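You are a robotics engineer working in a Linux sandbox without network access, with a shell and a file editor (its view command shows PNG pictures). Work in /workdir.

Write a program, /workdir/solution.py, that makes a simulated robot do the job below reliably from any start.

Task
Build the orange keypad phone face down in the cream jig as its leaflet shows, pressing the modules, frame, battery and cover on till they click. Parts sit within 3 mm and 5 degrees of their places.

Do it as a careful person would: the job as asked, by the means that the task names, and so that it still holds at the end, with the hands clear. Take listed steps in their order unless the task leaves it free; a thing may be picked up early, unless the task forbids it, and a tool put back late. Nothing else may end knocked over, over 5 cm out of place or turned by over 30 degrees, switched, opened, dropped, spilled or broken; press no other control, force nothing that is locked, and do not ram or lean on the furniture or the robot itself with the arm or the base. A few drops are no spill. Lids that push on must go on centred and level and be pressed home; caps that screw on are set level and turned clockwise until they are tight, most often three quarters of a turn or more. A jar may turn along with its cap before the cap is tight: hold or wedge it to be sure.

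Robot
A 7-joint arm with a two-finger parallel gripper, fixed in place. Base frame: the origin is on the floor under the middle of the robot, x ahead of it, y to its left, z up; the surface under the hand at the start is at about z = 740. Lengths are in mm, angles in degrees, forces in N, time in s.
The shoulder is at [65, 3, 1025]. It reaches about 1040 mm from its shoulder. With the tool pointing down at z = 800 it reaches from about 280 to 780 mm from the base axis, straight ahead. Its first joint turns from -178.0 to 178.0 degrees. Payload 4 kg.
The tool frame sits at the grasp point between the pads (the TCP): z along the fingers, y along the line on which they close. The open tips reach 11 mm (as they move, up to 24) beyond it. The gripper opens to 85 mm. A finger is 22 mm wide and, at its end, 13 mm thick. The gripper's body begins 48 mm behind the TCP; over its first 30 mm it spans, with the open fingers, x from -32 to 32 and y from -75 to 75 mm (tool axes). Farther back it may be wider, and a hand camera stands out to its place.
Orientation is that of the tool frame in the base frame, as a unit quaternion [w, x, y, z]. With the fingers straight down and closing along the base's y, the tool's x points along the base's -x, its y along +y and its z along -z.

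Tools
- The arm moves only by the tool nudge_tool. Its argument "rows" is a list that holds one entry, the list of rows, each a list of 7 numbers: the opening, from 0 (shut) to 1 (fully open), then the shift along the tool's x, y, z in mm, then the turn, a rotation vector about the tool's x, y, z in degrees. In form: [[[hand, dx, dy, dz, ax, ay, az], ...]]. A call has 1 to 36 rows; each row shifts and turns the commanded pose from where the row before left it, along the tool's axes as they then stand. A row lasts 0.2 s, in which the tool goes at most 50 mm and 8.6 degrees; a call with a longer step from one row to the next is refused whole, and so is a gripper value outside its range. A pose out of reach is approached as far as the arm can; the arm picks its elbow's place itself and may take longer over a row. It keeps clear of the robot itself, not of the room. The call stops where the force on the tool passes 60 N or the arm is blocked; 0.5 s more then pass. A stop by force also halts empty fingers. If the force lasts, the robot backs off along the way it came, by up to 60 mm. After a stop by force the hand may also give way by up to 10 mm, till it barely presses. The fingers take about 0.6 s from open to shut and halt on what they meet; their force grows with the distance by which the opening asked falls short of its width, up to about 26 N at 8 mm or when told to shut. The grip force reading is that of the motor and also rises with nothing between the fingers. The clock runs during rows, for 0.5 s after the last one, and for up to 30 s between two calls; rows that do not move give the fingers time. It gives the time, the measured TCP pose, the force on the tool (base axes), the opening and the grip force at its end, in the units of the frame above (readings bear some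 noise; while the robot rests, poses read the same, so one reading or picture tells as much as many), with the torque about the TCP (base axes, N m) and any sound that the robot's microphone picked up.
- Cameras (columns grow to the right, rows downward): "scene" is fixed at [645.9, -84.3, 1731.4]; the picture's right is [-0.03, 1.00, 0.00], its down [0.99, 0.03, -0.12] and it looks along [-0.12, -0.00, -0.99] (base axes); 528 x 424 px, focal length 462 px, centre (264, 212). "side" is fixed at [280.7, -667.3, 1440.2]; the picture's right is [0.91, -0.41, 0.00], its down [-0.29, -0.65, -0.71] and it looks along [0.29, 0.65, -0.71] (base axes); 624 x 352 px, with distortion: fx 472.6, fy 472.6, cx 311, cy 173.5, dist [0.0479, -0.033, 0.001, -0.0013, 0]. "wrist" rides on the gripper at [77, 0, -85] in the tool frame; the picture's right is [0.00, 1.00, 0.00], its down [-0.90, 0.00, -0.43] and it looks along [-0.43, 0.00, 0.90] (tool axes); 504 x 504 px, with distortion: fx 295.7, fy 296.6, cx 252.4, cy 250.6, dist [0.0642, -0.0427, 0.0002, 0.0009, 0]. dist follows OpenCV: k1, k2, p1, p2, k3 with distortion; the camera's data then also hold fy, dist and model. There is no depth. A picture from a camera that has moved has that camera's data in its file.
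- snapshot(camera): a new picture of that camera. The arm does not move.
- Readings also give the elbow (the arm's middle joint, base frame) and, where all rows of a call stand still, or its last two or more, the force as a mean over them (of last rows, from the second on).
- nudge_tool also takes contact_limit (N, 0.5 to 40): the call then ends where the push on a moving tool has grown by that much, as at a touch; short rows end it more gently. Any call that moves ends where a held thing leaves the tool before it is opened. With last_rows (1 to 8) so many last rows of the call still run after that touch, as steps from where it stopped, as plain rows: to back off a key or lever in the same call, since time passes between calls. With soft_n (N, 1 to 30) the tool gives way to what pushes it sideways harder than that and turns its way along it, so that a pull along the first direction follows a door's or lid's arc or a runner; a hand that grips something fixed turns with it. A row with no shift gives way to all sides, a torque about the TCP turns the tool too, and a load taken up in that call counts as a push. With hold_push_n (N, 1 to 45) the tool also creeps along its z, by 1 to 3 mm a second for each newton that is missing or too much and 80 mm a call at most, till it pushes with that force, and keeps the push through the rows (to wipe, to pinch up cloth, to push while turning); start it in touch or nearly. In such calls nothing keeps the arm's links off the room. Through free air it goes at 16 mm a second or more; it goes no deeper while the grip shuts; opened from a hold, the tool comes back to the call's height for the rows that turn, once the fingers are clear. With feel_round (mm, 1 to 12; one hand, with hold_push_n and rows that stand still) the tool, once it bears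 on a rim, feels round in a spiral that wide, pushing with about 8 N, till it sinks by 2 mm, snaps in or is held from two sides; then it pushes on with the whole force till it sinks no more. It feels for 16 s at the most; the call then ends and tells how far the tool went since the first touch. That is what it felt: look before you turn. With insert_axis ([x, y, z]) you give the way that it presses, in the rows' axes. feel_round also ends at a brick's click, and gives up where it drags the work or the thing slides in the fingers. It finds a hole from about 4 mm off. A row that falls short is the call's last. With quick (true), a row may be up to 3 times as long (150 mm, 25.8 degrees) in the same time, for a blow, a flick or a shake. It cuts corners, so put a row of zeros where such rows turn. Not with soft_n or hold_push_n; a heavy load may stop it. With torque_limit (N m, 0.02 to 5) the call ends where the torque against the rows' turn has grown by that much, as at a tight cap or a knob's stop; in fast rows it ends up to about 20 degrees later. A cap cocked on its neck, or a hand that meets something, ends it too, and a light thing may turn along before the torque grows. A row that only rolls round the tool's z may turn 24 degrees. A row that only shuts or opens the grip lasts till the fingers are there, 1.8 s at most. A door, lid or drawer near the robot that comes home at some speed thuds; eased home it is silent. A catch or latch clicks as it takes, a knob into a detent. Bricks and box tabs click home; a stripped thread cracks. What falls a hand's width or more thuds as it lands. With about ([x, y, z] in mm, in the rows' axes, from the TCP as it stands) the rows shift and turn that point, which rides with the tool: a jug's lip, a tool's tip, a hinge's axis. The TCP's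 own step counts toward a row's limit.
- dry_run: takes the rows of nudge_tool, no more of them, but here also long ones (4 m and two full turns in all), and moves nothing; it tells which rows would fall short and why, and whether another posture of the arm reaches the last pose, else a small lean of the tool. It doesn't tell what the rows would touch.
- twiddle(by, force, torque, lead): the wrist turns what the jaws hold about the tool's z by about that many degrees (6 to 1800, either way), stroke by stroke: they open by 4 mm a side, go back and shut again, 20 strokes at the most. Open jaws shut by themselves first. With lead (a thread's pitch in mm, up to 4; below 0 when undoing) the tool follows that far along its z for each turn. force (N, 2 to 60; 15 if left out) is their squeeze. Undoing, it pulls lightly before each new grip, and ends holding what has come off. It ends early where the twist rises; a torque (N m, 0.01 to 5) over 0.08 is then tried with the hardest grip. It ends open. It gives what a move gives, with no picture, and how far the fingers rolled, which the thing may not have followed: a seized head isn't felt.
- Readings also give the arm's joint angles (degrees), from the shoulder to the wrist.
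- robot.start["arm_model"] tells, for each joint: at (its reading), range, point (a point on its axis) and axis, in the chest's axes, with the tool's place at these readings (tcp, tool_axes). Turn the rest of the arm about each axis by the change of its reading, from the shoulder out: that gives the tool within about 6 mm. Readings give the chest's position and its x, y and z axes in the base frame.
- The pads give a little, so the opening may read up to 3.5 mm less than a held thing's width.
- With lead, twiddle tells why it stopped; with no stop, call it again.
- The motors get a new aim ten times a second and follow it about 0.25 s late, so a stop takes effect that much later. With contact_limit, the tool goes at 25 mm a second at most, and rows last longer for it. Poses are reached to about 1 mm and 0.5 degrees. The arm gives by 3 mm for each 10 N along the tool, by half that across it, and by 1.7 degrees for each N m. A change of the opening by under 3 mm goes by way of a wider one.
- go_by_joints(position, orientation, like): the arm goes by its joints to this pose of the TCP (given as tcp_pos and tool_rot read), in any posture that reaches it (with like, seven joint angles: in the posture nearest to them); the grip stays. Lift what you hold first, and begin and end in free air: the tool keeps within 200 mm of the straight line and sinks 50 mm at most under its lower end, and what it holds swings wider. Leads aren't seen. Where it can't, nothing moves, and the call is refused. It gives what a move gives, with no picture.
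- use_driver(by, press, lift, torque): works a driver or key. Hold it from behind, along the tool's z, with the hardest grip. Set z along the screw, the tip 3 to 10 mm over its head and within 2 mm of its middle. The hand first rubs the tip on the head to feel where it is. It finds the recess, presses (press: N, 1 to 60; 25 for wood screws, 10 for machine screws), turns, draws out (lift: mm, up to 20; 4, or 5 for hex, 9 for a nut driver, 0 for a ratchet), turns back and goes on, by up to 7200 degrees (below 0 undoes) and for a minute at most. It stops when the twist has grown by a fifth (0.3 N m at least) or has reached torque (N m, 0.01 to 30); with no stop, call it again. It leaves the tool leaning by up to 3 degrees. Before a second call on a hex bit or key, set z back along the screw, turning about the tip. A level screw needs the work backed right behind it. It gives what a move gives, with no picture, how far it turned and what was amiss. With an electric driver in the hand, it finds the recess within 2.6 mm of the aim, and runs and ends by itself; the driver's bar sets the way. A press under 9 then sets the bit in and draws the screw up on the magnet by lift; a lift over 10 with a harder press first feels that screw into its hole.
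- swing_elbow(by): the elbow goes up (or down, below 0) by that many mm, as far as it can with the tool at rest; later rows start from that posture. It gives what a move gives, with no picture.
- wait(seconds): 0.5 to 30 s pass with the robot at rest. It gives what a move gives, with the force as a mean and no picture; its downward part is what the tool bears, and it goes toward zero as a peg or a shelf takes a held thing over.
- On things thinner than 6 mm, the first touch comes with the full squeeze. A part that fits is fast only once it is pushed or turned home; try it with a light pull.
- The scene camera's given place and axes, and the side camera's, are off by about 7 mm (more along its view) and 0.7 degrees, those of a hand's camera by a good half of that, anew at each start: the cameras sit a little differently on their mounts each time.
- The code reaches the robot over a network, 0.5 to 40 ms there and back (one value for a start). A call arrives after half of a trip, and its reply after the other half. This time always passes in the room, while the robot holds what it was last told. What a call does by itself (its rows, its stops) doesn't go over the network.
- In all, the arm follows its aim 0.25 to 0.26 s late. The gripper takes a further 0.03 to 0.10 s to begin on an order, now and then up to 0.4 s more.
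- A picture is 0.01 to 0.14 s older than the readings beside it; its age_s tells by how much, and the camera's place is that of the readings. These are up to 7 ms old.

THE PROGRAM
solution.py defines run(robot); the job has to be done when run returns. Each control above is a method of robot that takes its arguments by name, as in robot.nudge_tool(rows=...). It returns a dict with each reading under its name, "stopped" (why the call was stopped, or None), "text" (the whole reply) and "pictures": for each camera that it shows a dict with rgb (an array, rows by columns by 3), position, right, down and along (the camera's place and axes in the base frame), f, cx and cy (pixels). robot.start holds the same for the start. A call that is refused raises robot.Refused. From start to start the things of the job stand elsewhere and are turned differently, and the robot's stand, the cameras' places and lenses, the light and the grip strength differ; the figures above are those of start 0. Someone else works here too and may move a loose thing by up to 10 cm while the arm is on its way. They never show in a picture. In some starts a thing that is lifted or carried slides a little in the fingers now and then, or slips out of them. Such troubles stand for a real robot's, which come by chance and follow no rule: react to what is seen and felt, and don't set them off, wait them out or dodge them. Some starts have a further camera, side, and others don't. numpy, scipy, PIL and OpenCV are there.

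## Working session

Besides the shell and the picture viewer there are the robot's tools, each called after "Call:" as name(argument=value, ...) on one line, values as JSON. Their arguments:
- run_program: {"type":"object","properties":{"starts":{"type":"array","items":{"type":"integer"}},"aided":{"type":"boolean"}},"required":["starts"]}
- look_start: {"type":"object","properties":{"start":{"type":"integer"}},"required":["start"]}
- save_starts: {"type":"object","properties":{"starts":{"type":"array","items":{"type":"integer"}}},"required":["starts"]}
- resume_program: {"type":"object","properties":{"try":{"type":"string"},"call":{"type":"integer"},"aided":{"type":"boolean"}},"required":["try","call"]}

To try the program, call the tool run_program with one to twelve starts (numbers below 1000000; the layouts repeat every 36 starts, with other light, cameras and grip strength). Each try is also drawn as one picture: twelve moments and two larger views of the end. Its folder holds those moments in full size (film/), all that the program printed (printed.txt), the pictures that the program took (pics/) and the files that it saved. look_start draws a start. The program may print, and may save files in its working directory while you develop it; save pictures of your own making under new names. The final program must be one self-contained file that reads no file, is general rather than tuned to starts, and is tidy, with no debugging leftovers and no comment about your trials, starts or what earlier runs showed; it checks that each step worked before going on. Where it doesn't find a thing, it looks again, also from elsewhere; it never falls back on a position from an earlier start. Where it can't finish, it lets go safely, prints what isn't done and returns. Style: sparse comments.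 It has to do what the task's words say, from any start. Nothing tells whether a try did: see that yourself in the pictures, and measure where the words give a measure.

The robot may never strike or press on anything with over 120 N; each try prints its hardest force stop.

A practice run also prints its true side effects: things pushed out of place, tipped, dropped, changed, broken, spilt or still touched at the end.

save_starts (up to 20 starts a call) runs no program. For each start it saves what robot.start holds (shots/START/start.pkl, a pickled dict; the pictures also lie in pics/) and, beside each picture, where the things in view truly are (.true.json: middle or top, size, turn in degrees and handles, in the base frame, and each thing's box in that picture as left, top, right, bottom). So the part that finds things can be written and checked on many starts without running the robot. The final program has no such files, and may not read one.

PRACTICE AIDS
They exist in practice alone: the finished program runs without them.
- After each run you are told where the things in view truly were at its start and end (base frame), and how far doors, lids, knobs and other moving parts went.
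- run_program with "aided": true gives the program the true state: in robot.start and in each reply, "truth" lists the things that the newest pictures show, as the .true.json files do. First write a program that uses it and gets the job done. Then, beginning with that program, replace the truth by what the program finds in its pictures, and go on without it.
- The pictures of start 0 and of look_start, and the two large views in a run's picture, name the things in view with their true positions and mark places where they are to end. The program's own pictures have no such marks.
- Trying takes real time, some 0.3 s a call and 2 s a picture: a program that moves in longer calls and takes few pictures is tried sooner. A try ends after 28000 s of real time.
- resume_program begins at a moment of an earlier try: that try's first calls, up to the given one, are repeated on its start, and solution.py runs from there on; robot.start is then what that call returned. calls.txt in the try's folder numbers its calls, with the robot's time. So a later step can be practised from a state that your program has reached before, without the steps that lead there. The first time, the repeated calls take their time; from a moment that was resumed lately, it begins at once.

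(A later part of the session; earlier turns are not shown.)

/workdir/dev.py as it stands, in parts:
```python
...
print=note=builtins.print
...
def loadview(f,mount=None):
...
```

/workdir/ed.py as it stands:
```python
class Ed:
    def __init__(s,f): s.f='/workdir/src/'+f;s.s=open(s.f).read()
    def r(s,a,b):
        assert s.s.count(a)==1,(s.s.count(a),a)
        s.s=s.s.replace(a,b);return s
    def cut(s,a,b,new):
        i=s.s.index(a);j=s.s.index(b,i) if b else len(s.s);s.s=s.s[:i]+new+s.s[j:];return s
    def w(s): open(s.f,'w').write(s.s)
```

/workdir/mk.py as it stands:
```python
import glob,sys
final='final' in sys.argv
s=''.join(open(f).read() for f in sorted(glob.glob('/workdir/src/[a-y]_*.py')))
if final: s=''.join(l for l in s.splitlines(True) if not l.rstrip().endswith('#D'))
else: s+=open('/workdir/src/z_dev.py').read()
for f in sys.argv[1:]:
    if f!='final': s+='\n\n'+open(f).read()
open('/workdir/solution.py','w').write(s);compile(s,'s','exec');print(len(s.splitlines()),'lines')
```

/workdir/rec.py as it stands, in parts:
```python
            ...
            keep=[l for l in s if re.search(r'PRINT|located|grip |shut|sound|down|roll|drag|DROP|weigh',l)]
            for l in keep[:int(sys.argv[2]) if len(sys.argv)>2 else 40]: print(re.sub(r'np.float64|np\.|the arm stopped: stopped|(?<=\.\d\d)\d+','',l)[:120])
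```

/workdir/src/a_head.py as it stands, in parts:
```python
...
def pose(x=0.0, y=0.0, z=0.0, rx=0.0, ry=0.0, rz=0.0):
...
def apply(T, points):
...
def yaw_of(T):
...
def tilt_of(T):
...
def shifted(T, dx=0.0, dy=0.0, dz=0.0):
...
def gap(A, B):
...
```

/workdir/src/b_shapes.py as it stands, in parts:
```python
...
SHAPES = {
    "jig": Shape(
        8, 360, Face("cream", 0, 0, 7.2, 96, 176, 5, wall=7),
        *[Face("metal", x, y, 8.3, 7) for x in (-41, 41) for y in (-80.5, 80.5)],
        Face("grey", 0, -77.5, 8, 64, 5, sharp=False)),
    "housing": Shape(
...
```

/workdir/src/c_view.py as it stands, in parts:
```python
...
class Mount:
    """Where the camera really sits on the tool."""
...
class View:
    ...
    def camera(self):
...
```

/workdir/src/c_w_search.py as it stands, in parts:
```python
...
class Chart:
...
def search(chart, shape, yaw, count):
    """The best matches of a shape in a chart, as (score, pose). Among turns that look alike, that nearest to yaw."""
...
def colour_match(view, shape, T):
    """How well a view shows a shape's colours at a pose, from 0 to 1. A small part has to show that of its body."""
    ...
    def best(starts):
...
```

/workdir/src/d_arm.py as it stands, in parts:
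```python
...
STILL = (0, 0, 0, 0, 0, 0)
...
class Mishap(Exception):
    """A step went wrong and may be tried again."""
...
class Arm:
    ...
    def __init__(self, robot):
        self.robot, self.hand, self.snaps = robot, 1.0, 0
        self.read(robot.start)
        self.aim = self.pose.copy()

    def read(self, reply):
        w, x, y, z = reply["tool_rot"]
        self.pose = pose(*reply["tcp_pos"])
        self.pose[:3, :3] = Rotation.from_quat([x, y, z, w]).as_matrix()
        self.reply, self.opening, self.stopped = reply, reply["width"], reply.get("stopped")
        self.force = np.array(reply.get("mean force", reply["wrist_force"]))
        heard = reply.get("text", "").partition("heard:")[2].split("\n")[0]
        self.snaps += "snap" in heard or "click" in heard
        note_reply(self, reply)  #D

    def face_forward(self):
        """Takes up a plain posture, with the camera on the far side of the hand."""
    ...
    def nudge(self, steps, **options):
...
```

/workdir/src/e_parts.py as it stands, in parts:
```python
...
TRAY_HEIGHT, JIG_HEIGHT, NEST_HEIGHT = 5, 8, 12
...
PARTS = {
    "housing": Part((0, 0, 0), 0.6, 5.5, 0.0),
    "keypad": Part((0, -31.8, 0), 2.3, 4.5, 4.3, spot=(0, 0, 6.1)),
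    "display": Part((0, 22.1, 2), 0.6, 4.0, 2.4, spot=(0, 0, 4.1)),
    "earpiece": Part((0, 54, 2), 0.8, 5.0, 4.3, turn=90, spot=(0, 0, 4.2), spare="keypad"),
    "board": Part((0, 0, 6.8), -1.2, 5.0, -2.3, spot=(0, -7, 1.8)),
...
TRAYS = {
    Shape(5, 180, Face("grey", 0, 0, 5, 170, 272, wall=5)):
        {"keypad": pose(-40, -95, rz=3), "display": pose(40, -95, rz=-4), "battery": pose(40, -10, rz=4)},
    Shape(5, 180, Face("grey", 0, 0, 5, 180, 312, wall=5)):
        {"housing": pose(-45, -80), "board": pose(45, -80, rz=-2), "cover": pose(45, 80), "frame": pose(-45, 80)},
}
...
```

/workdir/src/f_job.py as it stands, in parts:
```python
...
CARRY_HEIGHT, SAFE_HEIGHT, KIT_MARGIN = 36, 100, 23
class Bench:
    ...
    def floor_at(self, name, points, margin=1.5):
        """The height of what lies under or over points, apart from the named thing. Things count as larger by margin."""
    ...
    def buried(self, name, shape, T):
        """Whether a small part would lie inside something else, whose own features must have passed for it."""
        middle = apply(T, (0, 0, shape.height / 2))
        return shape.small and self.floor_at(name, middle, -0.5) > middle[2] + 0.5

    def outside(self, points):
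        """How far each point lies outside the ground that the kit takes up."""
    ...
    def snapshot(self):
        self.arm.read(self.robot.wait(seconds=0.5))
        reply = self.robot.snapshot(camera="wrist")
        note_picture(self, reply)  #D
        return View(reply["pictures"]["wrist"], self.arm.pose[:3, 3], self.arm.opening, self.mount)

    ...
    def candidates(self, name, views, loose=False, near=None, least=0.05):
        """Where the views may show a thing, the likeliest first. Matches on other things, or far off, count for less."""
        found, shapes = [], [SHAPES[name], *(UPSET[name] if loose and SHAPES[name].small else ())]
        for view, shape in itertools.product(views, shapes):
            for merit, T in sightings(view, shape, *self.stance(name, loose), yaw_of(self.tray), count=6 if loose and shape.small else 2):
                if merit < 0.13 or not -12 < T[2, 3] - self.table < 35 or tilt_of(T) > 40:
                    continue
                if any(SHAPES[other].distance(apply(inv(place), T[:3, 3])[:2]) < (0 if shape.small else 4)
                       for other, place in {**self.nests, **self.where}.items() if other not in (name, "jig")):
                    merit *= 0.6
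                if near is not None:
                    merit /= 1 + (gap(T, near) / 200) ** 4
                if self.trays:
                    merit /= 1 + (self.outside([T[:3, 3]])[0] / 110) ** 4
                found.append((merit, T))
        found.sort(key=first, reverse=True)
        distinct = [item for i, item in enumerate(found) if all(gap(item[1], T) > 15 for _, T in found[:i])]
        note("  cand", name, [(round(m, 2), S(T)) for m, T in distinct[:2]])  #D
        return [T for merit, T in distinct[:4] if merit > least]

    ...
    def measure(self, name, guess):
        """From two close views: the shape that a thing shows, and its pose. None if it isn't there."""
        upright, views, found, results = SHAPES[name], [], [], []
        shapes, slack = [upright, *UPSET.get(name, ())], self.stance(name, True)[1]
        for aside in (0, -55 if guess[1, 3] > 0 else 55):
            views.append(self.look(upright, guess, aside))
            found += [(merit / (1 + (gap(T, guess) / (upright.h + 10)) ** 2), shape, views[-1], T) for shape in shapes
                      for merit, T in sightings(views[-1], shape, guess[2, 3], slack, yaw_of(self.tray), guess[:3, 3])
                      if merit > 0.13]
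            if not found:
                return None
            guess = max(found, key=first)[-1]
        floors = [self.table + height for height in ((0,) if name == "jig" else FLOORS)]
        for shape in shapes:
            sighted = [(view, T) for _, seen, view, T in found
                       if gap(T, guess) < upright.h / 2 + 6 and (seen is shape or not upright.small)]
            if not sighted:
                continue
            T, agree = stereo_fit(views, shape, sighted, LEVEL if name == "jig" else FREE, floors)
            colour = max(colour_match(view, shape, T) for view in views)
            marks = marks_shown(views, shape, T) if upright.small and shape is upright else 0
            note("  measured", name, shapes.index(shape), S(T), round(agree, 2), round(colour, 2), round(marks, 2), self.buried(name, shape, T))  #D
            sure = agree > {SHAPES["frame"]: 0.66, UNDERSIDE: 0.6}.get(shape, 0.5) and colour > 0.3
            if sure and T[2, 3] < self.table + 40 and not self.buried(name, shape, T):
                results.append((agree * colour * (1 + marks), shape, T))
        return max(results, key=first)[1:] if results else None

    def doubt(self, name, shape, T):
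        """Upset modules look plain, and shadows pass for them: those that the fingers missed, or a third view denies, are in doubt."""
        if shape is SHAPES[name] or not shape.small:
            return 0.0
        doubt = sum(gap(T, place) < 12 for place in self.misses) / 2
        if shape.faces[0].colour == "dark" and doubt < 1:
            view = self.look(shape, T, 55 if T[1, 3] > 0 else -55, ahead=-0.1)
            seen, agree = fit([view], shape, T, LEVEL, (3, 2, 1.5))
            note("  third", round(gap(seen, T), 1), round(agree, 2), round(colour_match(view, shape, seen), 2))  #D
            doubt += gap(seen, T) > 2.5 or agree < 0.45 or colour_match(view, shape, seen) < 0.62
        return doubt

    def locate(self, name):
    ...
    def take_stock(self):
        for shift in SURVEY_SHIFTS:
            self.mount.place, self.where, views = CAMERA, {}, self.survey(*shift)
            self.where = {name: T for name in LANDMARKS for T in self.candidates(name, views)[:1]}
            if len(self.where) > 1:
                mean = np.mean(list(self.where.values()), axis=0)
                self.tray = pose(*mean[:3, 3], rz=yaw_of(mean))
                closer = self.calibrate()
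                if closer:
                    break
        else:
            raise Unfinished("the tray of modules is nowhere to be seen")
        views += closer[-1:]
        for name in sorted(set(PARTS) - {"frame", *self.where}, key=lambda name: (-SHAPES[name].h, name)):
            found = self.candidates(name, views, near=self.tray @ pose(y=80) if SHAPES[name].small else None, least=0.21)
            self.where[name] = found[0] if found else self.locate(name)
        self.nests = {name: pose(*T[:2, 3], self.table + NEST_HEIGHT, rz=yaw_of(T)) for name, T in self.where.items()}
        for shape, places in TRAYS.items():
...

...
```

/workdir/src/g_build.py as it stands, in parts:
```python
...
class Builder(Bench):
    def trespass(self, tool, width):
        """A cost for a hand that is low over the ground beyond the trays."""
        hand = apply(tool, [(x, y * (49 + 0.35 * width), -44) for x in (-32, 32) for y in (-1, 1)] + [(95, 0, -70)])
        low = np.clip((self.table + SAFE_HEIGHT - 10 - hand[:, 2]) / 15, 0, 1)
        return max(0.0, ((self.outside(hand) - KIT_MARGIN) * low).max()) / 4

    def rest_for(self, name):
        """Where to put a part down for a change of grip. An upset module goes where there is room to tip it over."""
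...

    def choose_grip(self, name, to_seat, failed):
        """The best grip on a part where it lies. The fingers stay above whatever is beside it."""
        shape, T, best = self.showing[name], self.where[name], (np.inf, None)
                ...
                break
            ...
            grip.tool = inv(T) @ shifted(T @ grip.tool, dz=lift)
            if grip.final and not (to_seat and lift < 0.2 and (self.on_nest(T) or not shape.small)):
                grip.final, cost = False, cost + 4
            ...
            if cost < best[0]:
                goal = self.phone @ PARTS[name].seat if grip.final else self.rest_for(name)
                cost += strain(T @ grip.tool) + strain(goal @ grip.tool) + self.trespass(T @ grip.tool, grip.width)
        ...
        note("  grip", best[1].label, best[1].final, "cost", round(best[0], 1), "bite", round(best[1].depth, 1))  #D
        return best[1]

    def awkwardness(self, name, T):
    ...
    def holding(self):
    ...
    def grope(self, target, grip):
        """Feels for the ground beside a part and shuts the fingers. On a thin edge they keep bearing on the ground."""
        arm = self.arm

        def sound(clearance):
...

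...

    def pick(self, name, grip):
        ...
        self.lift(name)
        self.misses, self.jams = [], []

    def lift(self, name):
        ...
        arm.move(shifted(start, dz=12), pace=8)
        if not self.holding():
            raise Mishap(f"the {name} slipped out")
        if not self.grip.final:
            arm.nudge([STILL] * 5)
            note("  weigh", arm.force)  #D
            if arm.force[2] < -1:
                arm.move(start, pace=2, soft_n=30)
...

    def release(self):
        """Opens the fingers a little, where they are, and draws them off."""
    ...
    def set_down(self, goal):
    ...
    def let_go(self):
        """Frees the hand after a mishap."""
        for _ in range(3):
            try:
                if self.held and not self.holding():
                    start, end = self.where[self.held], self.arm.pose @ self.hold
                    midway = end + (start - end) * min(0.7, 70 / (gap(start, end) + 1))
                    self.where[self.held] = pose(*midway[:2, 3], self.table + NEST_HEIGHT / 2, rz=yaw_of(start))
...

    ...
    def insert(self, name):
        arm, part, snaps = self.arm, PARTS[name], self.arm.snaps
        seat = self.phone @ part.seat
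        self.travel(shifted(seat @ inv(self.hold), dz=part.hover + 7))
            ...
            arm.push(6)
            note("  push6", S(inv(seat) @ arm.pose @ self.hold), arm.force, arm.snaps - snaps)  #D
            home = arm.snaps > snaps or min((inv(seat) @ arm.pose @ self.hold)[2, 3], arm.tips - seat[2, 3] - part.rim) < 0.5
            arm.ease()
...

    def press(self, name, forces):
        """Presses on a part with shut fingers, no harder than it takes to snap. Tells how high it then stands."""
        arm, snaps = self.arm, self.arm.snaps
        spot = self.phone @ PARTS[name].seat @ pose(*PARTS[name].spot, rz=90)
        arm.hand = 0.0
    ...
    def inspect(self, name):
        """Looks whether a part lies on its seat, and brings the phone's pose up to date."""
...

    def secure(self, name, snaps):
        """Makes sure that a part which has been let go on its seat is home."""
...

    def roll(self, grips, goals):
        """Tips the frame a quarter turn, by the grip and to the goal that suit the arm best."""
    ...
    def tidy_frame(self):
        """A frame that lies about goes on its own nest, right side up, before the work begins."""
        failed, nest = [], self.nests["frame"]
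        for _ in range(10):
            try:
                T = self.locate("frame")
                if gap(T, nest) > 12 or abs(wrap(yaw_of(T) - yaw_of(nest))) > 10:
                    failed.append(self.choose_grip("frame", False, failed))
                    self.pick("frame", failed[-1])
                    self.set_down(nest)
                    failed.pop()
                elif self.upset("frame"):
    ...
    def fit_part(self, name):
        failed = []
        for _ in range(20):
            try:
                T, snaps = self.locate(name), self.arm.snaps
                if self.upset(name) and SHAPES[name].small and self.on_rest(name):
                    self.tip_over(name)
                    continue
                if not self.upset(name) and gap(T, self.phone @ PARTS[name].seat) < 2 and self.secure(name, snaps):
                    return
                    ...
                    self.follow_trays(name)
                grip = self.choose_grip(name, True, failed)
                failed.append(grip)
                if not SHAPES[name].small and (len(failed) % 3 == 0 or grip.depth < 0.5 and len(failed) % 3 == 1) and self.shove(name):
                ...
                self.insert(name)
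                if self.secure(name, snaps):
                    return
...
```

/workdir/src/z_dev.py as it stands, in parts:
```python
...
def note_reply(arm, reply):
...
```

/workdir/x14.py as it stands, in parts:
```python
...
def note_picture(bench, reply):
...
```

```bash
cd /workdir && awk '/== camera/,/== lamp/' runs/037_start110/log.txt | grep -v -E "stereo|hover|push3|base|hold free|sound|weigh" | cut -c1-150 | sed 's/np.float64//g' | head -120
```

```text
 476 p067 == camera
 482 p069   measured camera 0 (779.10 -113.08 752.20 | 0.0 0.0 -77.71) 0.85 0.94 0.64 False
 482 p069   measured camera 1 (779.02 -113.22 749.33 | 0.0 0.0 -77.63) 0.9 0.94 0 False
 482 p069   measured camera 2 (775.97 -113.96 745.20 | 0.0 0.0 -77.55) 0.68 0.94 0 True
 482 p069   located camera False (779.10 -113.08 752.20 | 0.0 0.0 -77.71)
 482 p069   grip (0, 0.0, 2.0, 1.9, 11.7, 4.0, 0.0) False cost 5.3 bite 4.0
 485 p070   before (0.39 -0.09 0.00 | 0.0 0.0 0.00) 0.72
 495 p070   shut 12.0 [ 0.01  0.08 -0.07] [-0.73  0.03  0.07]
 499 p070     ! ['stopped in row 19: the held thing left the tool; the commanded pose is now the measured one'] stopped in row 19: the held thing left
 499 p070 PRINT the arm stopped: stopped in row 19: the held thing left the tool; the commanded pose is now the measured one
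 507 p072   measured camera 2 (685.47 -95.32 745.20 | 0.0 0.0 -173.59) 0.38 0.65 0 False
 516 p075   cand camera [((0.67), '(733.99 -142.51 746.20 | 0.0 0.0 -78.90)'), ((0.65), '(735.20 -163.88 746.20 | 0.0 0.0 -80.23)'
 522 p077   measured camera 0 (737.50 -165.62 752.20 | 0.0 0.0 -80.60) 0.37 0.79 0.18 False
 522 p077   measured camera 1 (733.97 -167.06 747.77 | 0.0 0.0 -80.25) 0.44 0.64 0 False
 522 p077   measured camera 2 (734.64 -161.53 740.20 | 0.0 0.0 -80.21) 0.49 0.95 0 False
 528 p079   measured camera 0 (734.33 -166.37 752.20 | 0.0 0.0 -84.54) 0.37 0.6 0.34 False
 528 p079   measured camera 1 (734.84 -167.13 752.20 | 0.0 0.0 -83.47) 0.33 0.56 0 False
 528 p079   measured camera 2 (734.60 -161.91 740.20 | 0.0 0.0 -80.26) 0.56 0.95 0 False
 531 p080   third 0.3 0.42 0.34
 537 p082   measured camera 2 (639.09 -160.29 740.20 | 0.0 0.0 -83.85) 0.44 0.92 0 False
 543 p084   measured camera 2 (632.60 -95.59 740.20 | 0.0 0.0 -84.45) 0.47 0.85 0 False
 561 p090   cand camera [((0.66), '(494.47 324.79 746.20 | 0.0 0.0 -43.71)'), ((0.63), '(494.57 137.65 746.20 | 0.0 0.0 -43.67)')]
 567 p092   measured camera 0 (453.82 286.21 740.20 | 0.0 0.0 -135.23) 0.28 0.75 0.23 False
 567 p092   measured camera 1 (452.29 284.51 740.20 | 0.0 0.0 -53.57) 0.21 0.63 0 False
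 567 p092   measured camera 2 (454.90 292.65 740.20 | 0.0 0.0 -27.68) 0.22 0.94 0 False
 573 p094   measured camera 0 (453.94 136.35 740.20 | 0.0 0.0 -129.87) 0.27 0.75 0.22 False
 573 p094   measured camera 1 (453.17 132.27 740.20 | 0.0 0.0 -52.75) 0.24 0.67 0 False
 573 p094   measured camera 2 (462.49 131.81 740.20 | 0.0 0.0 -83.54) 0.24 0.91 0 False
 579 p096   measured camera 1 (802.63 260.92 749.44 | 0.0 0.0 -91.28) 0.56 0.77 0 True
 579 p096   measured camera 2 (802.70 257.25 753.00 | -16.7 -1.5 -1.54) 0.83 0.69 0 True
 585 p098   measured camera 0 (459.16 233.58 740.20 | 0.0 0.0 -141.42) 0.24 0.82 0.25 False
 585 p098   measured camera 1 (457.57 230.24 740.20 | 0.0 0.0 -86.42) 0.2 0.78 0 False
 585 p098   measured camera 2 (470.54 230.89 752.20 | 0.0 0.0 -89.52) 0.28 0.94 0 False
 603 p104   cand camera [((0.68), '(494.39 213.57 746.20 | 0.0 0.0 -44.22)'), ((0.57), '(473.92 234.01 746.20 | 0.0 0.0 -43.90)')]
 609 p106   measured camera 1 (463.42 181.82 771.59 | 0.0 0.0 -90.56) 0.29 0.79 0 False
 609 p106   measured camera 2 (471.88 180.14 769.18 | 0.0 0.0 -89.81) 0.36 0.9 0 False
 615 p108   measured camera 0 (439.42 214.28 745.20 | 0.0 0.0 -141.42) 0.28 0.81 0.21 False
 615 p108   measured camera 1 (439.34 213.17 740.20 | 0.0 0.0 -134.21) 0.24 0.82 0 False
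 615 p108   measured camera 2 (438.24 212.90 740.20 | 0.0 0.0 -61.95) 0.29 0.65 0 False
 621 p110   measured camera 0 (688.94 218.44 752.20 | 0.0 0.0 -89.32) 0.3 0.94 0.14 True
 621 p110   measured camera 1 (689.68 217.68 752.20 | 0.0 0.0 -89.60) 0.39 0.95 0 True
 621 p110   measured camera 2 (696.34 206.38 750.32 | 0.0 0.0 -1.06) 0.49 0.93 0 False
 627 p112   measured camera 0 (636.43 221.42 752.20 | 0.0 0.0 -91.64) 0.34 0.76 0.0 False
 627 p112   measured camera 1 (636.21 221.68 748.93 | 0.0 0.0 -91.56) 0.53 0.77 0 False
 627 p112   measured camera 2 (631.37 212.90 740.20 | 0.0 0.0 -1.79) 0.4 0.92 0 False
 630 p113   third 1.1 0.3 0.07
 648 p119   cand camera [((0.64), '(693.30 208.38 746.20 | 0.0 0.0 0.79)'), ((0.58), '(740.97 208.47 746.20 | 0.0 0.0 -0.35)')]
 654 p121   measured camera 0 (689.02 215.49 752.20 | 0.0 0.0 -86.46) 0.3 0.92 0.14 True
 654 p121   measured camera 1 (694.48 215.94 757.08 | 0.0 0.0 -91.37) 0.54 0.96 0 False
 654 p121   measured camera 2 (695.51 206.33 750.12 | 0.0 0.0 -1.09) 0.49 0.92 0 False
 657 p122   third 1.7 0.38 0.43
 663 p124   measured camera 0 (751.67 210.04 757.02 | 0.0 0.0 -89.92) 0.32 0.93 0.06 True
 663 p124   measured camera 1 (752.45 210.83 752.20 | 0.0 0.0 -90.49) 0.28 0.94 0 True
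 663 p124   measured camera 2 (750.41 218.36 740.20 | 0.0 0.0 179.25) 0.35 0.91 0 True
 669 p126   measured camera 0 (721.51 210.42 755.95 | 0.0 0.0 -90.61) 0.33 0.93 0.11 True
 669 p126   measured camera 1 (717.71 210.92 752.20 | 0.0 0.0 -91.68) 0.5 0.94 0 True
 675 p128   measured camera 2 (472.66 190.51 765.21 | 0.0 0.0 -90.35) 0.35 0.93 0 False
 675 p128   located camera True (734.60 -161.91 740.20 | 0.0 0.0 -80.26)
 675 p128   grip (0, 0.0, 8.6, 0.6, 11.8, 25.0, 0.0) False cost 17.1 bite 5.8
 678 p129   before (2.14 0.08 0.00 | 0.0 0.0 0.00) 0.86
 678 p129 PRINT the camera is no longer where it was
 686 p131   measured camera 0 (738.35 -163.33 756.04 | 0.0 0.0 -79.10) 0.34 0.76 0.17 False
 686 p131   measured camera 1 (738.08 -163.95 752.20 | 0.0 0.0 -79.34) 0.35 0.81 0 False
 686 p131   measured camera 2 (732.82 -164.54 749.40 | -12.3 0.7 -79.64) 0.81 0.78 0 False
 689 p132   third 0.0 0.0 0.38
 698 p135   cand camera [((0.63), '(734.94 -155.54 746.20 | 0.0 0.0 -100.94)'), ((0.57), '(702.65 -183.23 746.20 | 0.0 0.0 -168.98
 704 p137   measured camera 0 (738.70 -163.15 756.76 | 0.0 0.0 -80.55) 0.38 0.77 0.18 False
 704 p137   measured camera 1 (738.24 -164.12 752.20 | 0.0 0.0 -80.86) 0.36 0.82 0 False
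 704 p137   measured camera 2 (735.92 -168.05 740.20 | 0.0 0.0 -80.76) 0.6 0.94 0 False
 707 p138   third 1.5 0.47 0.27
 713 p140   measured camera 2 (684.84 -174.12 752.20 | 0.0 0.0 -170.77) 0.67 0.08 0 True
 719 p142   measured camera 2 (641.91 -174.19 745.20 | 0.0 0.0 -84.75) 0.5 0.82 0 False
 725 p144   measured camera 0 (785.27 -167.37 740.20 | 0.0 0.0 -82.25) 0.4 0.43 0.39 True
 725 p144   measured camera 2 (790.38 -172.64 752.20 | 0.0 0.0 -146.63) 0.44 0.84 0 False
 743 p150   cand camera [((0.66), '(488.84 142.33 746.20 | 0.0 0.0 -41.99)'), ((0.61), '(494.15 325.05 746.20 | 0.0 0.0 -44.48)')]
 749 p152   measured camera 0 (451.53 137.43 740.20 | 0.0 0.0 -155.62) 0.27 0.82 0.22 False
 749 p152   measured camera 1 (450.82 132.82 752.20 | 0.0 0.0 -88.84) 0.25 0.79 0 False
 749 p152   measured camera 2 (453.95 139.78 745.20 | 0.0 0.0 -93.00) 0.31 0.8 0 False
 755 p154   measured camera 0 (454.79 284.73 740.20 | 0.0 0.0 -154.83) 0.22 0.77 0.23 False
 755 p154   measured camera 1 (453.35 289.38 740.20 | 0.0 0.0 -98.71) 0.26 0.79 0 False
 755 p154   measured camera 2 (454.85 292.72 740.20 | 0.0 0.0 -29.77) 0.19 0.95 0 False
 761 p156   measured camera 0 (598.56 -40.42 740.20 | 0.0 0.0 -83.17) 0.56 0.86 0.14 False
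 761 p156   measured camera 1 (599.21 -40.19 740.20 | 0.0 0.0 -82.61) 0.46 0.89 0 False
 761 p156   measured camera 2 (599.72 -36.85 740.20 | 0.0 0.0 -172.57) 0.78 0.94 0 False
 764 p157   third 0.4 0.97 0.48
 770 p159   measured camera 0 (459.47 233.67 740.20 | 0.0 0.0 -140.80) 0.23 0.85 0.22 False
 770 p159   measured camera 1 (457.77 231.70 740.20 | 0.0 0.0 -86.29) 0.2 0.81 0 False
 770 p159   measured camera 2 (479.73 229.69 778.61 | 0.0 0.0 -90.24) 0.35 0.9 0 False
 789 p165   cand camera [((0.67), '(493.92 213.76 746.20 | 0.0 0.0 -43.84)'), ((0.6), '(474.70 232.95 746.20 | 0.0 0.0 -43.58)')]
 795 p167   measured camera 0 (455.28 195.22 740.20 | 0.0 0.0 -153.09) 0.25 0.86 0.24 False
 795 p167   measured camera 1 (454.04 201.55 740.20 | 0.0 0.0 -99.62) 0.21 0.88 0 False
 795 p167   measured camera 2 (466.41 188.10 752.20 | 0.0 0.0 -89.95) 0.28 0.96 0 False
 801 p169   measured camera 0 (436.64 213.42 745.20 | 0.0 0.0 -50.83) 0.28 0.86 0.47 False
 801 p169   measured camera 1 (438.89 208.00 740.20 | 0.0 0.0 -99.84) 0.2 0.83 0 False
 801 p169   measured camera 2 (439.45 212.13 740.20 | 0.0 0.0 -64.89) 0.26 0.79 0 False
 807 p171   measured camera 0 (636.60 221.57 752.20 | 0.0 0.0 -91.56) 0.33 0.75 0.0 False
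 807 p171   measured camera 1 (636.93 220.74 745.20 | 0.0 0.0 -91.29) 0.38 0.78 0 False
 807 p171   measured camera 2 (632.89 212.90 746.65 | 11.4 2.4 -0.55) 0.71 0.86 0 False
 810 p172   third 0.0 0.0 0.04
 816 p174   measured camera 0 (688.96 215.67 752.20 | 0.0 0.0 -88.21) 0.31 0.93 0.15 True
 816 p174   measured camera 1 (694.51 216.05 756.92 | 0.0 0.0 -91.67) 0.49 0.96 0 False
 816 p174   measured camera 2 (688.02 216.49 752.20 | 0.0 0.0 -89.01) 0.33 0.92 0 True
 834 p180   cand camera [((0.62), '(692.33 208.20 746.20 | 0.0 0.0 -0.07)'), ((0.55), '(599.17 -37.58 746.20 | 0.0 0.0 -81.87)')]
 840 p182   measured camera 0 (700.08 216.67 780.11 | 0.0 0.0 -91.10) 0.35 0.94 0.03 False
 840 p182   measured camera 1 (694.32 215.98 756.15 | 0.0 0.0 -91.02) 0.51 0.95 0 False
 840 p182   measured camera 2 (696.53 213.07 758.09 | 0.0 0.0 -1.04) 0.44 0.97 0 False
 843 p183   third 1.6 0.38 0.45
 849 p185   measured camera 2 (779.73 205.02 752.20 | 0.0 0.0 -179.87) 0.6 0.98 0 False
 852 p186   third 0.0 0.0 0.02
 858 p188   measured camera 0 (468.22 -114.12 740.20 | 0.0 0.0 -97.05) 0.23 0.5 0.03 False
 858 p188   measured camera 1 (451.49 -114.13 752.20 | 0.0 0.0 -25.04) 0.25 0.66 0 False
 858 p188   measured camera 2 (467.31 -113.49 740.20 | 0.0 0.0 -95.29) 0.24 0.61 0 False
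 858 p188   located camera True (599.72 -36.85 740.20 | 0.0 0.0 -172.57)
 861 p189   tray moved (-0.01 -1.14 0.00 | 0.0 0.0 -0.03) 0.72
 861 p189   grip (-180, 0.0, -5.9, 0.6, 11.8, 0.0, 0.0) False cost 9.7 bite 5.8
 864 p190   before (-0.06 1.17 0.00 | 0.0 0.0 0.00) 0.64
 869 p190     ! ["stopped in row 13: the force on the tool changed by as much as was asked; the commanded pose now lies on the row's line, as far alon
 872 p190     ! ["stopped in row 3: the force on the tool changed by as much as was asked; the commanded pose now lies on the row's line, as far along
 874 p190   shut 12.1 [-0.06  0.05 -0.01] [-0.3   0.31  0.48]
 882 p190   down (0.57 -0.14 -0.48 | 0.2 0.1 -0.11) 12.1
```

```bash
cd /workdir && awk '/== camera/,/== lamp/' runs/037_start110/log.txt | grep -E "located|third|grip|PRINT|down|shut|snap|inspect|passed" | cut -c1-130 | tail -n +17 | head -70; python - <<'E'
from dev import *
for i in (72,77,156,157,190,192):
    v=loadview('runs/037_start110/%03d.pkl'%i)
    print(i,[(t['centre'],t['yaw'],t['tilt'],t['foot_top_z']) for t in v.truth or [] if 'camera' in t['name']], v.camera[:3,3])
E
```

```text
 858 p188   located camera True (599.72 -36.85 740.20 | 0.0 0.0 -172.57)
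 861 p189   grip (-180, 0.0, -5.9, 0.6, 11.8, 0.0, 0.0) False cost 9.7 bite 5.8
 874 p190   shut 12.1 [-0.06  0.05 -0.01] [-0.3   0.31  0.48]
 882 p190   down (0.57 -0.14 -0.48 | 0.2 0.1 -0.11) 12.1
 893 p192   located camera False (591.58 241.18 761.07 | -81.8 10.8 -176.52)
 893 p192   grip (0, 0.0, -4.2, 0.6, 11.7, 0.0, 0.0) False cost 6.0 bite 4.8
 894 p192     ! ['stops so far: 1, the hardest at 72 N', 'stopped in row 33: the force on the tool passed its limit at 72 N (the r
 894 p192 PRINT the arm stopped: stopped in row 33: the force on the tool passed its limit at 72 N (the readings are from after th
 906 p195   third 0.3 0.69 0.65
 906 p195   located camera True (591.09 238.67 752.20 | 0.0 0.0 -1.71)
 916 p196   shut 11.9 [0.06 0.13 0.12] [ 0.98 -0.03 -0.53]
 923 p196   down (0.50 -4.51 0.51 | 0.2 -0.2 -0.18) 11.9
 937 p199   third 0.3 1.0 0.58
 967 p209   third 1.0 0.33 0.22
1072 p244   third 0.0 0.0 0.43
1084 p248   located camera True (590.69 238.83 752.20 | 0.0 0.0 -89.88)
1097 p249   shut 12.0 [-0.09  0.01  0.24] [-0.57  0.29  0.39]
1104 p249   down (0.93 -6.33 2.02 | 0.1 0.0 0.10) 12.0
1118 p252   third 0.2 0.5 0.67
1118 p252   located camera True (593.94 227.16 750.64 | 34.5 -4.9 -87.52)
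1121 p253   grip (0, 0.0, 8.6, 0.6, 11.8, 0.0, 0.0) False cost 9.4 bite 5.8
1124 p254 PRINT the camera is no longer where it was
1135 p257   third 0.2 1.0 0.49
1271 p302   located camera True (562.98 238.47 752.20 | 0.0 0.0 -90.67)
1274 p303   grip (-90, 0.0, 0.0, 0.6, 11.8, 0.0, 0.0) False cost 5.0 bite 5.8
1284 p304   shut 11.9 [-0.21  0.14  0.2 ] [-0.   -0.69  0.28]
1291 p304   down (0.82 -0.28 0.20 | 0.1 0.0 -0.13) 11.9
1305 p307   third 0.4 1.0 0.61
1371 p329   third 0.0 0.0 0.12
1416 p344   third 0.0 0.0 0.04
1443 p353   third 0.0 0.0 0.44
1455 p357   located camera True (591.18 237.32 752.20 | 0.0 0.0 -91.71)
1465 p358   shut 11.9 [0.   0.11 0.01] [ 0.47  0.1  -0.01]
1472 p358   down (-0.75 -6.25 1.67 | 0.1 0.1 -0.03) 11.9
1483 p360   located camera False (589.94 240.58 758.39 | -1.0 87.4 -90.26)
1483 p360   grip (-90, -4.2, -0.0, 0.6, 11.7, 0.0, 0.0) False cost 6.4 bite 4.8
1484 p360     ! ['stops so far: 2, the hardest at 72 N', 'stopped in row 33: the force on the tool passed its limit at 71 N (the r
1484 p360 PRINT the arm stopped: stopped in row 33: the force on the tool passed its limit at 71 N (the readings are from after th
1496 p363   third 0.2 0.83 0.64
1496 p363   located camera True (589.92 237.86 752.20 | 0.0 0.0 -0.95)
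1509 p364   shut 12.1 [0.17 0.14 0.2 ] [0.5  0.27 0.24]
1516 p364   down (-0.14 -5.05 1.41 | 0.2 -0.2 -0.18) 12.1
1527 p366   located camera False (589.82 237.90 752.20 | 0.0 0.0 -89.83)
1530 p367   grip (0, 0.0, 2.0, 1.9, 11.7, 0.0, 0.0) True cost 0.0 bite 3.6
1538 p368   shut 12.0 [-0.08 -0.13 -0.19] [-0.26  0.05 -0.22]
1566 p369     ! ['heard: snap', 'stops so far: 2, the hardest at 72 N'] None [716.5  46.  782.3] 12.0
1576 p370   inspect (-0.29 0.04 0.00 | 0.0 0.0 -0.49) 0.87 0.45
72 [([600.0, -39.0, 746.0], 79.0, 90, [740.0, 752.0])] [717.1  -39.71 880.21]
77 [([600.0, -39.0, 746.0], 79.0, 90, [740.0, 752.0])] [ 770.67 -113.24  880.86]
156 [([600.0, -39.0, 746.0], 79.0, 90, [740.0, 752.0])] [630.44  20.45 881.  ]
157 [([600.0, -39.0, 746.0], 79.0, 90, [740.0, 752.0])] [585.89 -88.58 937.76]
190 [([600.0, -39.0, 746.0], 79.0, 90, [740.0, 752.0])] [586.98  45.17 868.19]
192 [([591.0, 240.0, 758.0], -92.0, 90, [752.0, 764.0])] [628.95 193.41 883.85]
```

```bash
cd /workdir && awk '/== buzzer/,/== camera/' runs/037_start72/log.txt | grep -v -E "stereo|measured|base|hold free" | cut -c1-130 | head -40; cat > t15.py <<'E'
import glob,re,collections
H=collections.defaultdict(list)
for f in glob.glob('runs/0[23]*/log.txt'):
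    part=None
    for l in open(f):
        if ' == ' in l: part=l.split()[-1]
        m=re.search(r' press (\d+) (\S+) \[.*\] (\d)',l)
        if m: H[part,int(m[1]),int(m[3])].append(float(m[2]))
for k in sorted(H):
    v=sorted(H[k])
    if k[0] in('speaker','buzzer','camera','lamp','frame','battery','cover'): print(k,len(v),v if len(v)<9 else v[:4]+['..',v[len(v)//2],'..']+v[-3:])
E
python t15.py
```

```text
 386 p052 == buzzer
 392 p054   located buzzer False (669.68 -228.62 752.10 | 0.0 0.0 -100.55)
 392 p054   grip (0, 0.0, 0.0, 0.7, 18.2, 0.0, 0.0) True cost 0.0 bite 3.4
 395 p055   before (-0.29 -0.01 0.00 | 0.0 0.0 0.00) 0.69
 401 p055   shut 18.0 [ 0.07 -0.06 -0.16] [ 0.12  0.11 -0.18]
 406 p056   hold (-0.16 0.31 -0.00 | -0.0 -0.0 0.00) 0.64 18.0
 411 p056   hover (-0.16 -0.32 4.00 | -0.0 0.3 -0.17)
 413 p056   push3 (-0.01 0.33 1.10 | 0.1 0.2 -0.29) [-0.24 -0.05  2.91]
 414 p056   push6 (-0.00 0.48 1.00 | -0.0 0.2 -0.17) [-0.73  0.14  5.61] 0
 422 p057   inspect (-0.79 0.15 0.00 | 0.0 0.0 -12.15) 0.5 0.42
 422 p057 PRINT the buzzer is not home yet
 428 p059   located buzzer False (511.11 -114.69 756.89 | 0.0 0.0 -89.02)
 431 p060   inspect (-0.72 -1.06 0.00 | 0.0 0.0 1.12) 0.46 0.37
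 433 p060     ! ['heard: snap'] None [ 512.6 -115.9  785.1] 0.1
 434 p060   press 4 0.2 [-0.47 -0.27  4.17] 1
 441 p061   inspect (-0.28 -0.04 0.00 | 0.0 0.0 0.05) 0.69 0.36
 441 p061 == camera
('battery', 4, 0) 1 [4.5]
('battery', 4, 1) 18 [-0.5, -0.4, -0.4, -0.4, '..', -0.3, '..', -0.2, -0.1, 0.0]
('battery', 8, 0) 1 [2.8]
('battery', 14, 1) 1 [-0.7]
('buzzer', 4, 1) 39 [-0.1, -0.1, -0.1, 0.0, '..', 0.21, '..', 0.41, 0.41, 0.6]
('camera', 4, 1) 13 [-0.4, -0.4, -0.3, -0.2, '..', -0.2, '..', -0.1, -0.01, -0.0]
('cover', 4, 1) 2 [-0.6, -0.3]
('lamp', 4, 0) 1 [-0.3]
('lamp', 4, 1) 1 [-0.2]
('lamp', 8, 0) 1 [-0.5]
('lamp', 14, 0) 1 [-0.7]
('lamp', 22, 0) 1 [-1.0]
('lamp', 30, 0) 1 [-1.2]
('speaker', 4, 1) 5 [-0.4, -0.2, -0.1, 0.0, -0.0]
```

```bash
cd /workdir && cat > t16.py <<'E'
import glob,re,collections
H=collections.defaultdict(list)
for f in glob.glob('runs/0[23]*/log.txt'):
    part='pre'
    for l in open(f):
        if ' == ' in l: part=l.split()[-1]
        m=re.search(r' weigh \[(.*)\]',l)
        if m: H[part].append(float(m[1].split()[2]))
for k in sorted(H):
    v=sorted(H[k]);print(k,len(v),v if len(v)<9 else v[:4]+['..',v[len(v)//2],'..']+v[-3:])
E
python t16.py; for s in 121 123; do awk '/== housing/{exit} {print}' runs/037_start$s/log.txt | grep -E "located frame|grip|PRINT|shut|down|!" | cut -c1-150; done; python - <<'E'
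import pickle
d=pickle.load(open('/workdir/runs/037_start110/072.pkl','rb'));print(d.keys())
E
grep -h "heard" runs/03*/log.txt | grep -o "heard: [a-z ,]*" | sort | uniq -c; head -5 runs/037_start110/calls.txt | cut -c1-200
```

```text
board 35 [-0.43, -0.41, -0.4, -0.38, '..', -0.21, '..', -0.04, 0.0, 0.1]
buzzer 8 [-0.13, -0.07, -0.05, -0.02, 0.0, 0.06, 0.08, 0.09]
camera 9 [-0.21, -0.11, -0.05, -0.01, '..', 0.0, '..', 0.08, 0.12, 0.17]
cover 16 [-0.27, -0.24, -0.23, -0.22, '..', -0.11, '..', 0.03, 0.06, 0.1]
display 2 [-0.18, -0.1]
earpiece 4 [-0.07, -0.02, -0.01, 0.02]
frame 8 [-0.3, -0.25, -0.23, -0.21, -0.19, -0.17, -0.06, -0.03]
housing 11 [-0.43, -0.37, -0.25, -0.23, '..', -0.1, '..', 0.01, 0.06, 0.13]
keypad 2 [-0.3, -0.1]
lamp 20 [-0.65, -0.32, -0.32, -0.22, '..', -0.01, '..', 0.1, 0.16, 0.19]
pre 34 [-0.51, -0.39, -0.39, -0.35, '..', -0.12, '..', 0.04, 0.05, 0.13]
speaker 2 [-0.03, -0.02]
  37 p012   located frame False (765.10 225.84 750.78 | 3.1 -5.6 75.94)
  37 p012   grip (0, 0.0, 0.0, 6.0, 56.0, -3.0, 0.0) False cost 28.1 bite 5.8
  47 p013   shut 56.1 [0.07 0.11 0.01] [-0.16  0.    0.71]
  51 p013     ! ['out of reach, approached as far as the arm can: row 7 (row 7: joint 4 at its end (1 is at the shoulder); short by 4.0 mm and 0.0 deg
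  60 p013     ! ["stopped in row 16: the force on the tool changed by as much as was asked; the commanded pose now lies on the row's line, as far alon
  60 p013 PRINT the arm stopped: stopped in row 16: the force on the tool changed by as much as was asked; the commanded pose now lies on the row's li
  65 p013   down (0.60 1.26 0.66 | -0.0 0.2 -0.27) 56.1
  76 p015   located frame False (733.13 236.77 748.12 | -3.3 -0.2 -92.04)
  37 p012   located frame False (731.34 282.94 745.97 | -0.5 12.8 90.35)
  37 p012   grip (-180, -24.2, -10.0, 7.6, 7.5, 0.0, 6.5) False cost 59.4 bite 4.4
  38 p012     ! ['out of reach, approached as far as the arm can: row 6 (row 6: joint 4 at its end (1 is at the shoulder); short by 5.0 mm and 1.0 deg
  39 p012     ! ['out of reach, approached as far as the arm can: row 1 (row 1: joint 4 at its end (1 is at the shoulder); short by 4.0 mm and 1.0 deg
  39 p012 PRINT the frame is out of reach this way
  42 p012     ! ['out of reach, approached as far as the arm can: row 3 (row 3: joint 4 at its end (1 is at the shoulder); short by 12.0 mm and 0.0 de
  47 p014   located frame False (731.58 282.85 745.91 | -0.5 13.1 90.39)
  47 p014   grip (-180, -24.2, -10.0, 9.1, 7.5, 0.0, 13.0) False cost 65.3 bite 2.8
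  62 p015   shut 8.0 [0.06 0.1  0.19] [-0.41  0.97  0.89]
  66 p015     ! ['out of reach, approached as far as the arm can: row 5 (row 5: joint 4 at its end (1 is at the shoulder); short by 14.0 mm and 0.0 de
  76 p015   down (0.08 -23.00 2.07 | 6.9 13.3 -80.61) 7.6
  87 p017   located frame False (710.57 235.12 753.02 | 2.6 -0.1 -173.73)
  87 p017   grip (0, 0.0, 0.0, 6.0, 56.0, 0.0, 0.0) False cost 4.0 bite 5.8
  98 p018   shut 56.1 [0.21 0.01 0.04] [ 1.19 -0.33 -0.18]
 106 p018   down (0.58 -0.33 0.05 | -0.1 0.3 -0.28) 56.1
 117 p020   located frame False (738.09 233.42 748.34 | -3.1 -0.1 -92.37)
dict_keys(['pictures', 'arm', 'place', 'truth'])
      2 heard: pop
    106 heard: snap
      1 heard: thud
      2 heard: thud, thud
1 8.3 s go_by_joints
2 10.4 s nudge_tool
3 11.4 s wait
4 11.5 s snapshot
5 15.2 s nudge_tool
```

```bash
cd /workdir && grep -n "heard: pop" runs/03*/log.txt | cut -c1-140; python - <<'E'
from ed import Ed
e=Ed('d_arm.py')
e.r('''        heard = reply.get("text", "").partition("heard:")[2].split("\\n")[0]
        self.snaps += "snap" in heard or "click" in heard
        note_reply(self, reply)  #D
''','''        self.listen(reply)
        note_reply(self, reply)  #D

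    def listen(self, reply):
        heard = reply.get("text", "").partition("heard:")[2].split("\\n")[0]
        self.snapped = "snap" in heard or "click" in heard or self.snapped and "pop" not in heard
''')
e.r("self.robot, self.hand, self.snaps = robot, 1.0, 0","self.robot, self.hand, self.snapped = robot, 1.0, False")
e.w()
e=Ed('f_job.py')
e.r('''        note_picture(self, reply)  #D
''','''        self.arm.listen(reply)
        note_picture(self, reply)  #D
''')
e.r('''        middle = apply(T, (0, 0, shape.height / 2))
        return shape.small and self.floor_at(name, middle, -0.5) > middle[2] + 0.5
''','''        inside = apply(T, (0, 0, min(3, shape.height / 2)))
        return shape.small and self.floor_at(name, inside, -0.5) > inside[2] + 0.5

    def familiar(self, name, shape, T):
        """From 0 to 1: how much a place had a small part's colours before the part could have got there."""
        if not shape.small or name not in self.handled or gap(T, self.nests[name]) < 10:
            return 0.0
        return max(colour_match(view, shape, T) for view in self.first_views)
''')
e.r('''                if near is not None:
''','''                merit *= 1 - 0.7 * self.familiar(name, shape, T)
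                if near is not None:
''')
e.r('''if sure and T[2, 3] < self.table + 40 and not''','''if sure and T[2, 3] < self.table + 40 and tilt_of(T) < 45 and not''')
e.r('''            doubt += gap(seen, T) > 2.5 or agree < 0.45 or colour_match(view, shape, seen) < 0.62''','''            doubt += gap(seen, T) > 2.5 or agree * colour_match(view, shape, seen) < 0.28''')
e.r('''        self.misses, self.jams = [], []
''','''        self.first_views, self.misses, self.jams = [], [], []
''')
e.r('''        views += closer[-1:]
''','''        self.first_views = views = views + closer[-1:]
''')
e.w()
e=Ed('g_build.py')
e.r('''        """A cost for a hand that is low over the ground beyond the trays."""''','''        """A cost for a hand that is low over the ground beyond the trays, or very low anywhere."""''')
e.r('''        return max(0.0, ((self.outside(hand) - KIT_MARGIN) * low).max()) / 4''','''        return max(0.0, ((self.outside(hand) - KIT_MARGIN) * low).max()) / 4 + 5 * max(0.0, self.table + 30 - hand[:, 2].min())''')
e.r('''    def choose_grip(self, name, to_seat, failed):
        """The best grip on a part where it lies. The fingers stay above whatever is beside it."""''','''    def choose_grip(self, name, rest, failed):
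        """The best grip, with its cost, to take a part to its seat or else to rest. The fingers stay above what is beside it."""''')
e.r("not (to_seat and lift < 0.2","not (self.phone is not None and lift < 0.2")
e.r("if grip.final else self.rest_for(name)","if grip.final else rest")
e.r('''        return best[1]
''','''        return best
''')
e.r('''                    failed.append(self.choose_grip("frame", False, failed))
                    self.pick("frame", failed[-1])
                    self.set_down(nest)
''','''                    ways = [(*self.choose_grip("frame", rest, failed), rest) for rest in (nest, jig)[:1 + (gap(T, jig) > 130)]]
                    _, grip, rest = min(ways, key=lambda way: way[0] + 8 * (way[2] is jig))
                    failed.append(grip)
                    self.pick("frame", grip)
                    self.set_down(rest)
''')
e.r('''        failed, nest = [], self.nests["frame"]
''','''        failed, nest = [], self.nests["frame"]
        jig = pose(*self.where["jig"][:2, 3], self.table + JIG_HEIGHT + 3.5, rz=yaw_of(nest))
''')
e.r('''                grip = self.choose_grip(name, True, failed)
''','''                _, grip = self.choose_grip(name, self.rest_for(name), failed)
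''')
e.r('''            arm.nudge([STILL] * 5)
''','''            arm.nudge([STILL] * 12)
''')
e.r('''            if arm.force[2] < -1:''','''            if arm.force[2] < (-0.4 if SHAPES[name].small else -1):''')
e.r('''        for _ in range(3):
            try:
                if self.held and not self.holding():''','''        for _ in range(3):
            try:
                if self.held and self.arm.snapped:
                    self.release()
                if self.held and not self.holding():''')
e.r('''        arm, part, snaps = self.arm, PARTS[name], self.arm.snaps
''','''        arm, part = self.arm, PARTS[name]
''')
e.r("arm.force, arm.snaps - snaps)  #D\n            home = arm.snaps > snaps or","arm.force, int(arm.snapped))  #D\n            home = arm.snapped or")
e.r('''            if not self.holding():
                raise Mishap(f"the {name} slipped out")
            if home:''','''            if not (self.holding() or arm.snapped):
                raise Mishap(f"the {name} slipped out")
            if home:''')
e.r('''        arm, snaps = self.arm, self.arm.snaps
        spot =''','''        arm = self.arm
        spot =''')
e.r('''arm.force, arm.snaps - snaps)  #D
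            if arm.snaps > snaps:''','''arm.force, int(arm.snapped))  #D
            if arm.snapped:''')
e.cut('''    def secure(self, name, snaps):''','''    def roll(''','''    def secure(self, name):
        """Makes sure that a part which has been let go on its seat is home."""
        part = PARTS[name]
        seen = self.inspect(name)
        if part.snaps and self.arm.snapped:
            return True
        if not seen or not part.spot:
            return seen
        height = self.press(name, (4, 8, 14, 22, 30) if part.snaps else (4,))
        seen = self.inspect(name)
        return part.snaps and self.arm.snapped or seen and height < (-0.6 if part.snaps else 0.6)

''')
e.r('''        failed = []
        for _ in range(20):
            try:
                T, snaps = self.locate(name), self.arm.snaps
''','''        failed, self.arm.snapped = [], False
        for _ in range(20):
            try:
                if self.arm.snapped and self.secure(name):
                    return
                T = self.locate(name)
''')
e.r("< 2 and self.secure(name, snaps):","< 2 and self.secure(name):")
e.r("if self.secure(name, snaps):","if self.secure(name):")
e.w()
E
grep -n "snaps" src/*.py | grep -v "snaps=True"; python mk.py
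cat > t17.py <<'E'
from dev import *
import re
d='runs/037_start110/'
m=Mount();m.place=pickle.load(open(d+'072.pkl','rb'))['place']
L=open(d+'log.txt').read()
def P(s):
    x,y,z,a,b,yaw=map(float,re.findall(r'-?\d+\.\d+',s)[:6]);return pose(x,y,z,rz=yaw)
b=Builder.__new__(Builder);b.table=740.2;b.showing=dict(SHAPES);b.handled={'camera'}
st=[l for l in L.splitlines() if ' stock ' in l][0];b.where={k:P(v) for k,v in eval(st.split('stock')[1]).items()}
b.trays={s:P(l.split('tray')[1]) for s,l in zip(TRAYS,[l for l in L.splitlines() if 'p010 tray' in l])};b.tray=list(b.trays.values())[0]
b.nests={k:v for k,v in b.where.items() if k not in('jig','frame')};b.nests['frame']=b.where['frame']=shifted(list(b.trays.values())[1]@pose(-45,80),dz=12)
for n in ('housing','keypad','display','earpiece','board','speaker','buzzer'): b.where[n]=pose(665,34,748,rz=-90)@PARTS[n].seat
b.first_views=[loadview(d+'%03d.pkl'%i,m) for i in (1,2,3,4,5,6,10)]
for R,near in ((range(73,76),pose(717,-80,746)),(range(85,91),None),(range(99,105),None),(range(114,120),None)):
    V=[loadview(d+'%03d.pkl'%i,m) for i in R]
    for h in (set(),{'camera'}):
        b.handled=h;t0=time.time();C=b.candidates('camera',V,True,near);print(len(h),[T[:2,3].round() for T in C],round(time.time()-t0))
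E
python t17.py
```

```text
runs/037_start115/log.txt:303: 756 p100     ! ['heard: pop'] None [ 586.9 -163.5  781.7] 13.9
runs/037_start98/log.txt:199: 516 p068     ! ['heard: pop'] None [715.3  45.5 782.1] 16.9
src/e_parts.py:53:    def __init__(self, seat, tips, hover, rim, turn=0, offset=(0, 0), snaps=False, spot=None, spare=None):
src/e_parts.py:55:        self.turn, self.offset, self.snaps, self.spot, self.spare = turn, offset, snaps, spot, spare
src/f_job.py:77:    def snapshot(self):
src/f_job.py:79:        reply = self.robot.snapshot(camera="wrist")
src/f_job.py:87:        return self.snapshot()
src/g_build.py:127:        seen, agree = fit([self.snapshot()], shape, T, (50, 50, 0, 0, 0, 0 if shape.small else 50), (4, 3, 2, 1.5))
src/g_build.py:207:        shape, view = SHAPES[name], self.snapshot()
src/g_build.py:285:        if part.snaps and self.arm.snapped:
src/g_build.py:289:        height = self.press(name, (4, 8, 14, 22, 30) if part.snaps else (4,))
src/g_build.py:291:        return part.snaps and self.arm.snapped or seen and height < (-0.6 if part.snaps else 0.6)
src/g_build.py:351:        view = self.snapshot()
1586 lines
  cand camera [(np.float64(0.69), '(734.01 -142.51 746.20 | 0.0 0.0 -78.94)'), (np.float64(0.66), '(735.20 -163.88 746.20 | 0.0 0.0 -80.04)')]
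0 [array([ 734., -143.]), array([ 735., -164.]), array([636., -93.]), array([ 644., -159.])] 2
  cand camera [(np.float64(0.51), '(635.58 -92.59 746.20 | 0.0 0.0 -82.63)'), (np.float64(0.41), '(641.52 -153.63 746.20 | 0.0 0.0 -81.23)')]
1 [array([636., -93.]), array([ 642., -154.]), array([ 734., -143.]), array([ 735., -168.])] 2
  cand camera [(np.float64(0.63), '(494.62 324.62 746.20 | 0.0 0.0 -43.91)'), (np.float64(0.63), '(494.53 137.74 746.20 | 0.0 0.0 -43.00)')]
0 [array([495., 325.]), array([495., 138.]), array([793., 265.]), array([499., 261.])] 5
  cand camera [(np.float64(0.55), '(793.39 265.08 746.20 | 0.0 0.0 -3.25)'), (np.float64(0.5), '(600.96 -35.78 746.20 | 0.0 0.0 -89.34)')]
1 [array([793., 265.]), array([601., -36.]), array([495., 325.]), array([691., 208.])] 5
  cand camera [(np.float64(0.64), '(494.78 213.18 746.20 | 0.0 0.0 -44.44)'), (np.float64(0.58), '(690.12 209.11 746.20 | 0.0 0.0 -3.57)')]
0 [array([495., 213.]), array([690., 209.]), array([474., 234.]), array([636., 209.])] 4
  cand camera [(np.float64(0.5), '(635.91 209.07 746.20 | 0.0 0.0 -2.41)'), (np.float64(0.41), '(690.31 208.97 746.20 | 0.0 0.0 -93.95)')]
1 [array([636., 209.]), array([690., 209.]), array([ 495., -249.]), array([ 627., -282.])] 5
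  cand camera [(np.float64(0.66), '(693.29 208.35 746.20 | 0.0 0.0 0.99)'), (np.float64(0.58), '(714.03 208.52 746.20 | 0.0 0.0 -0.06)')]
0 [array([693., 208.]), array([714., 209.]), array([741., 208.]), array([496., 225.])] 7
  cand camera [(np.float64(0.42), '(601.93 -37.71 746.20 | 0.0 0.0 -84.58)'), (np.float64(0.37), '(693.29 208.35 746.20 | 0.0 0.0 0.99)')]
1 [array([602., -38.]), array([693., 208.]), array([714., 209.]), array([804., 209.])] 7
```

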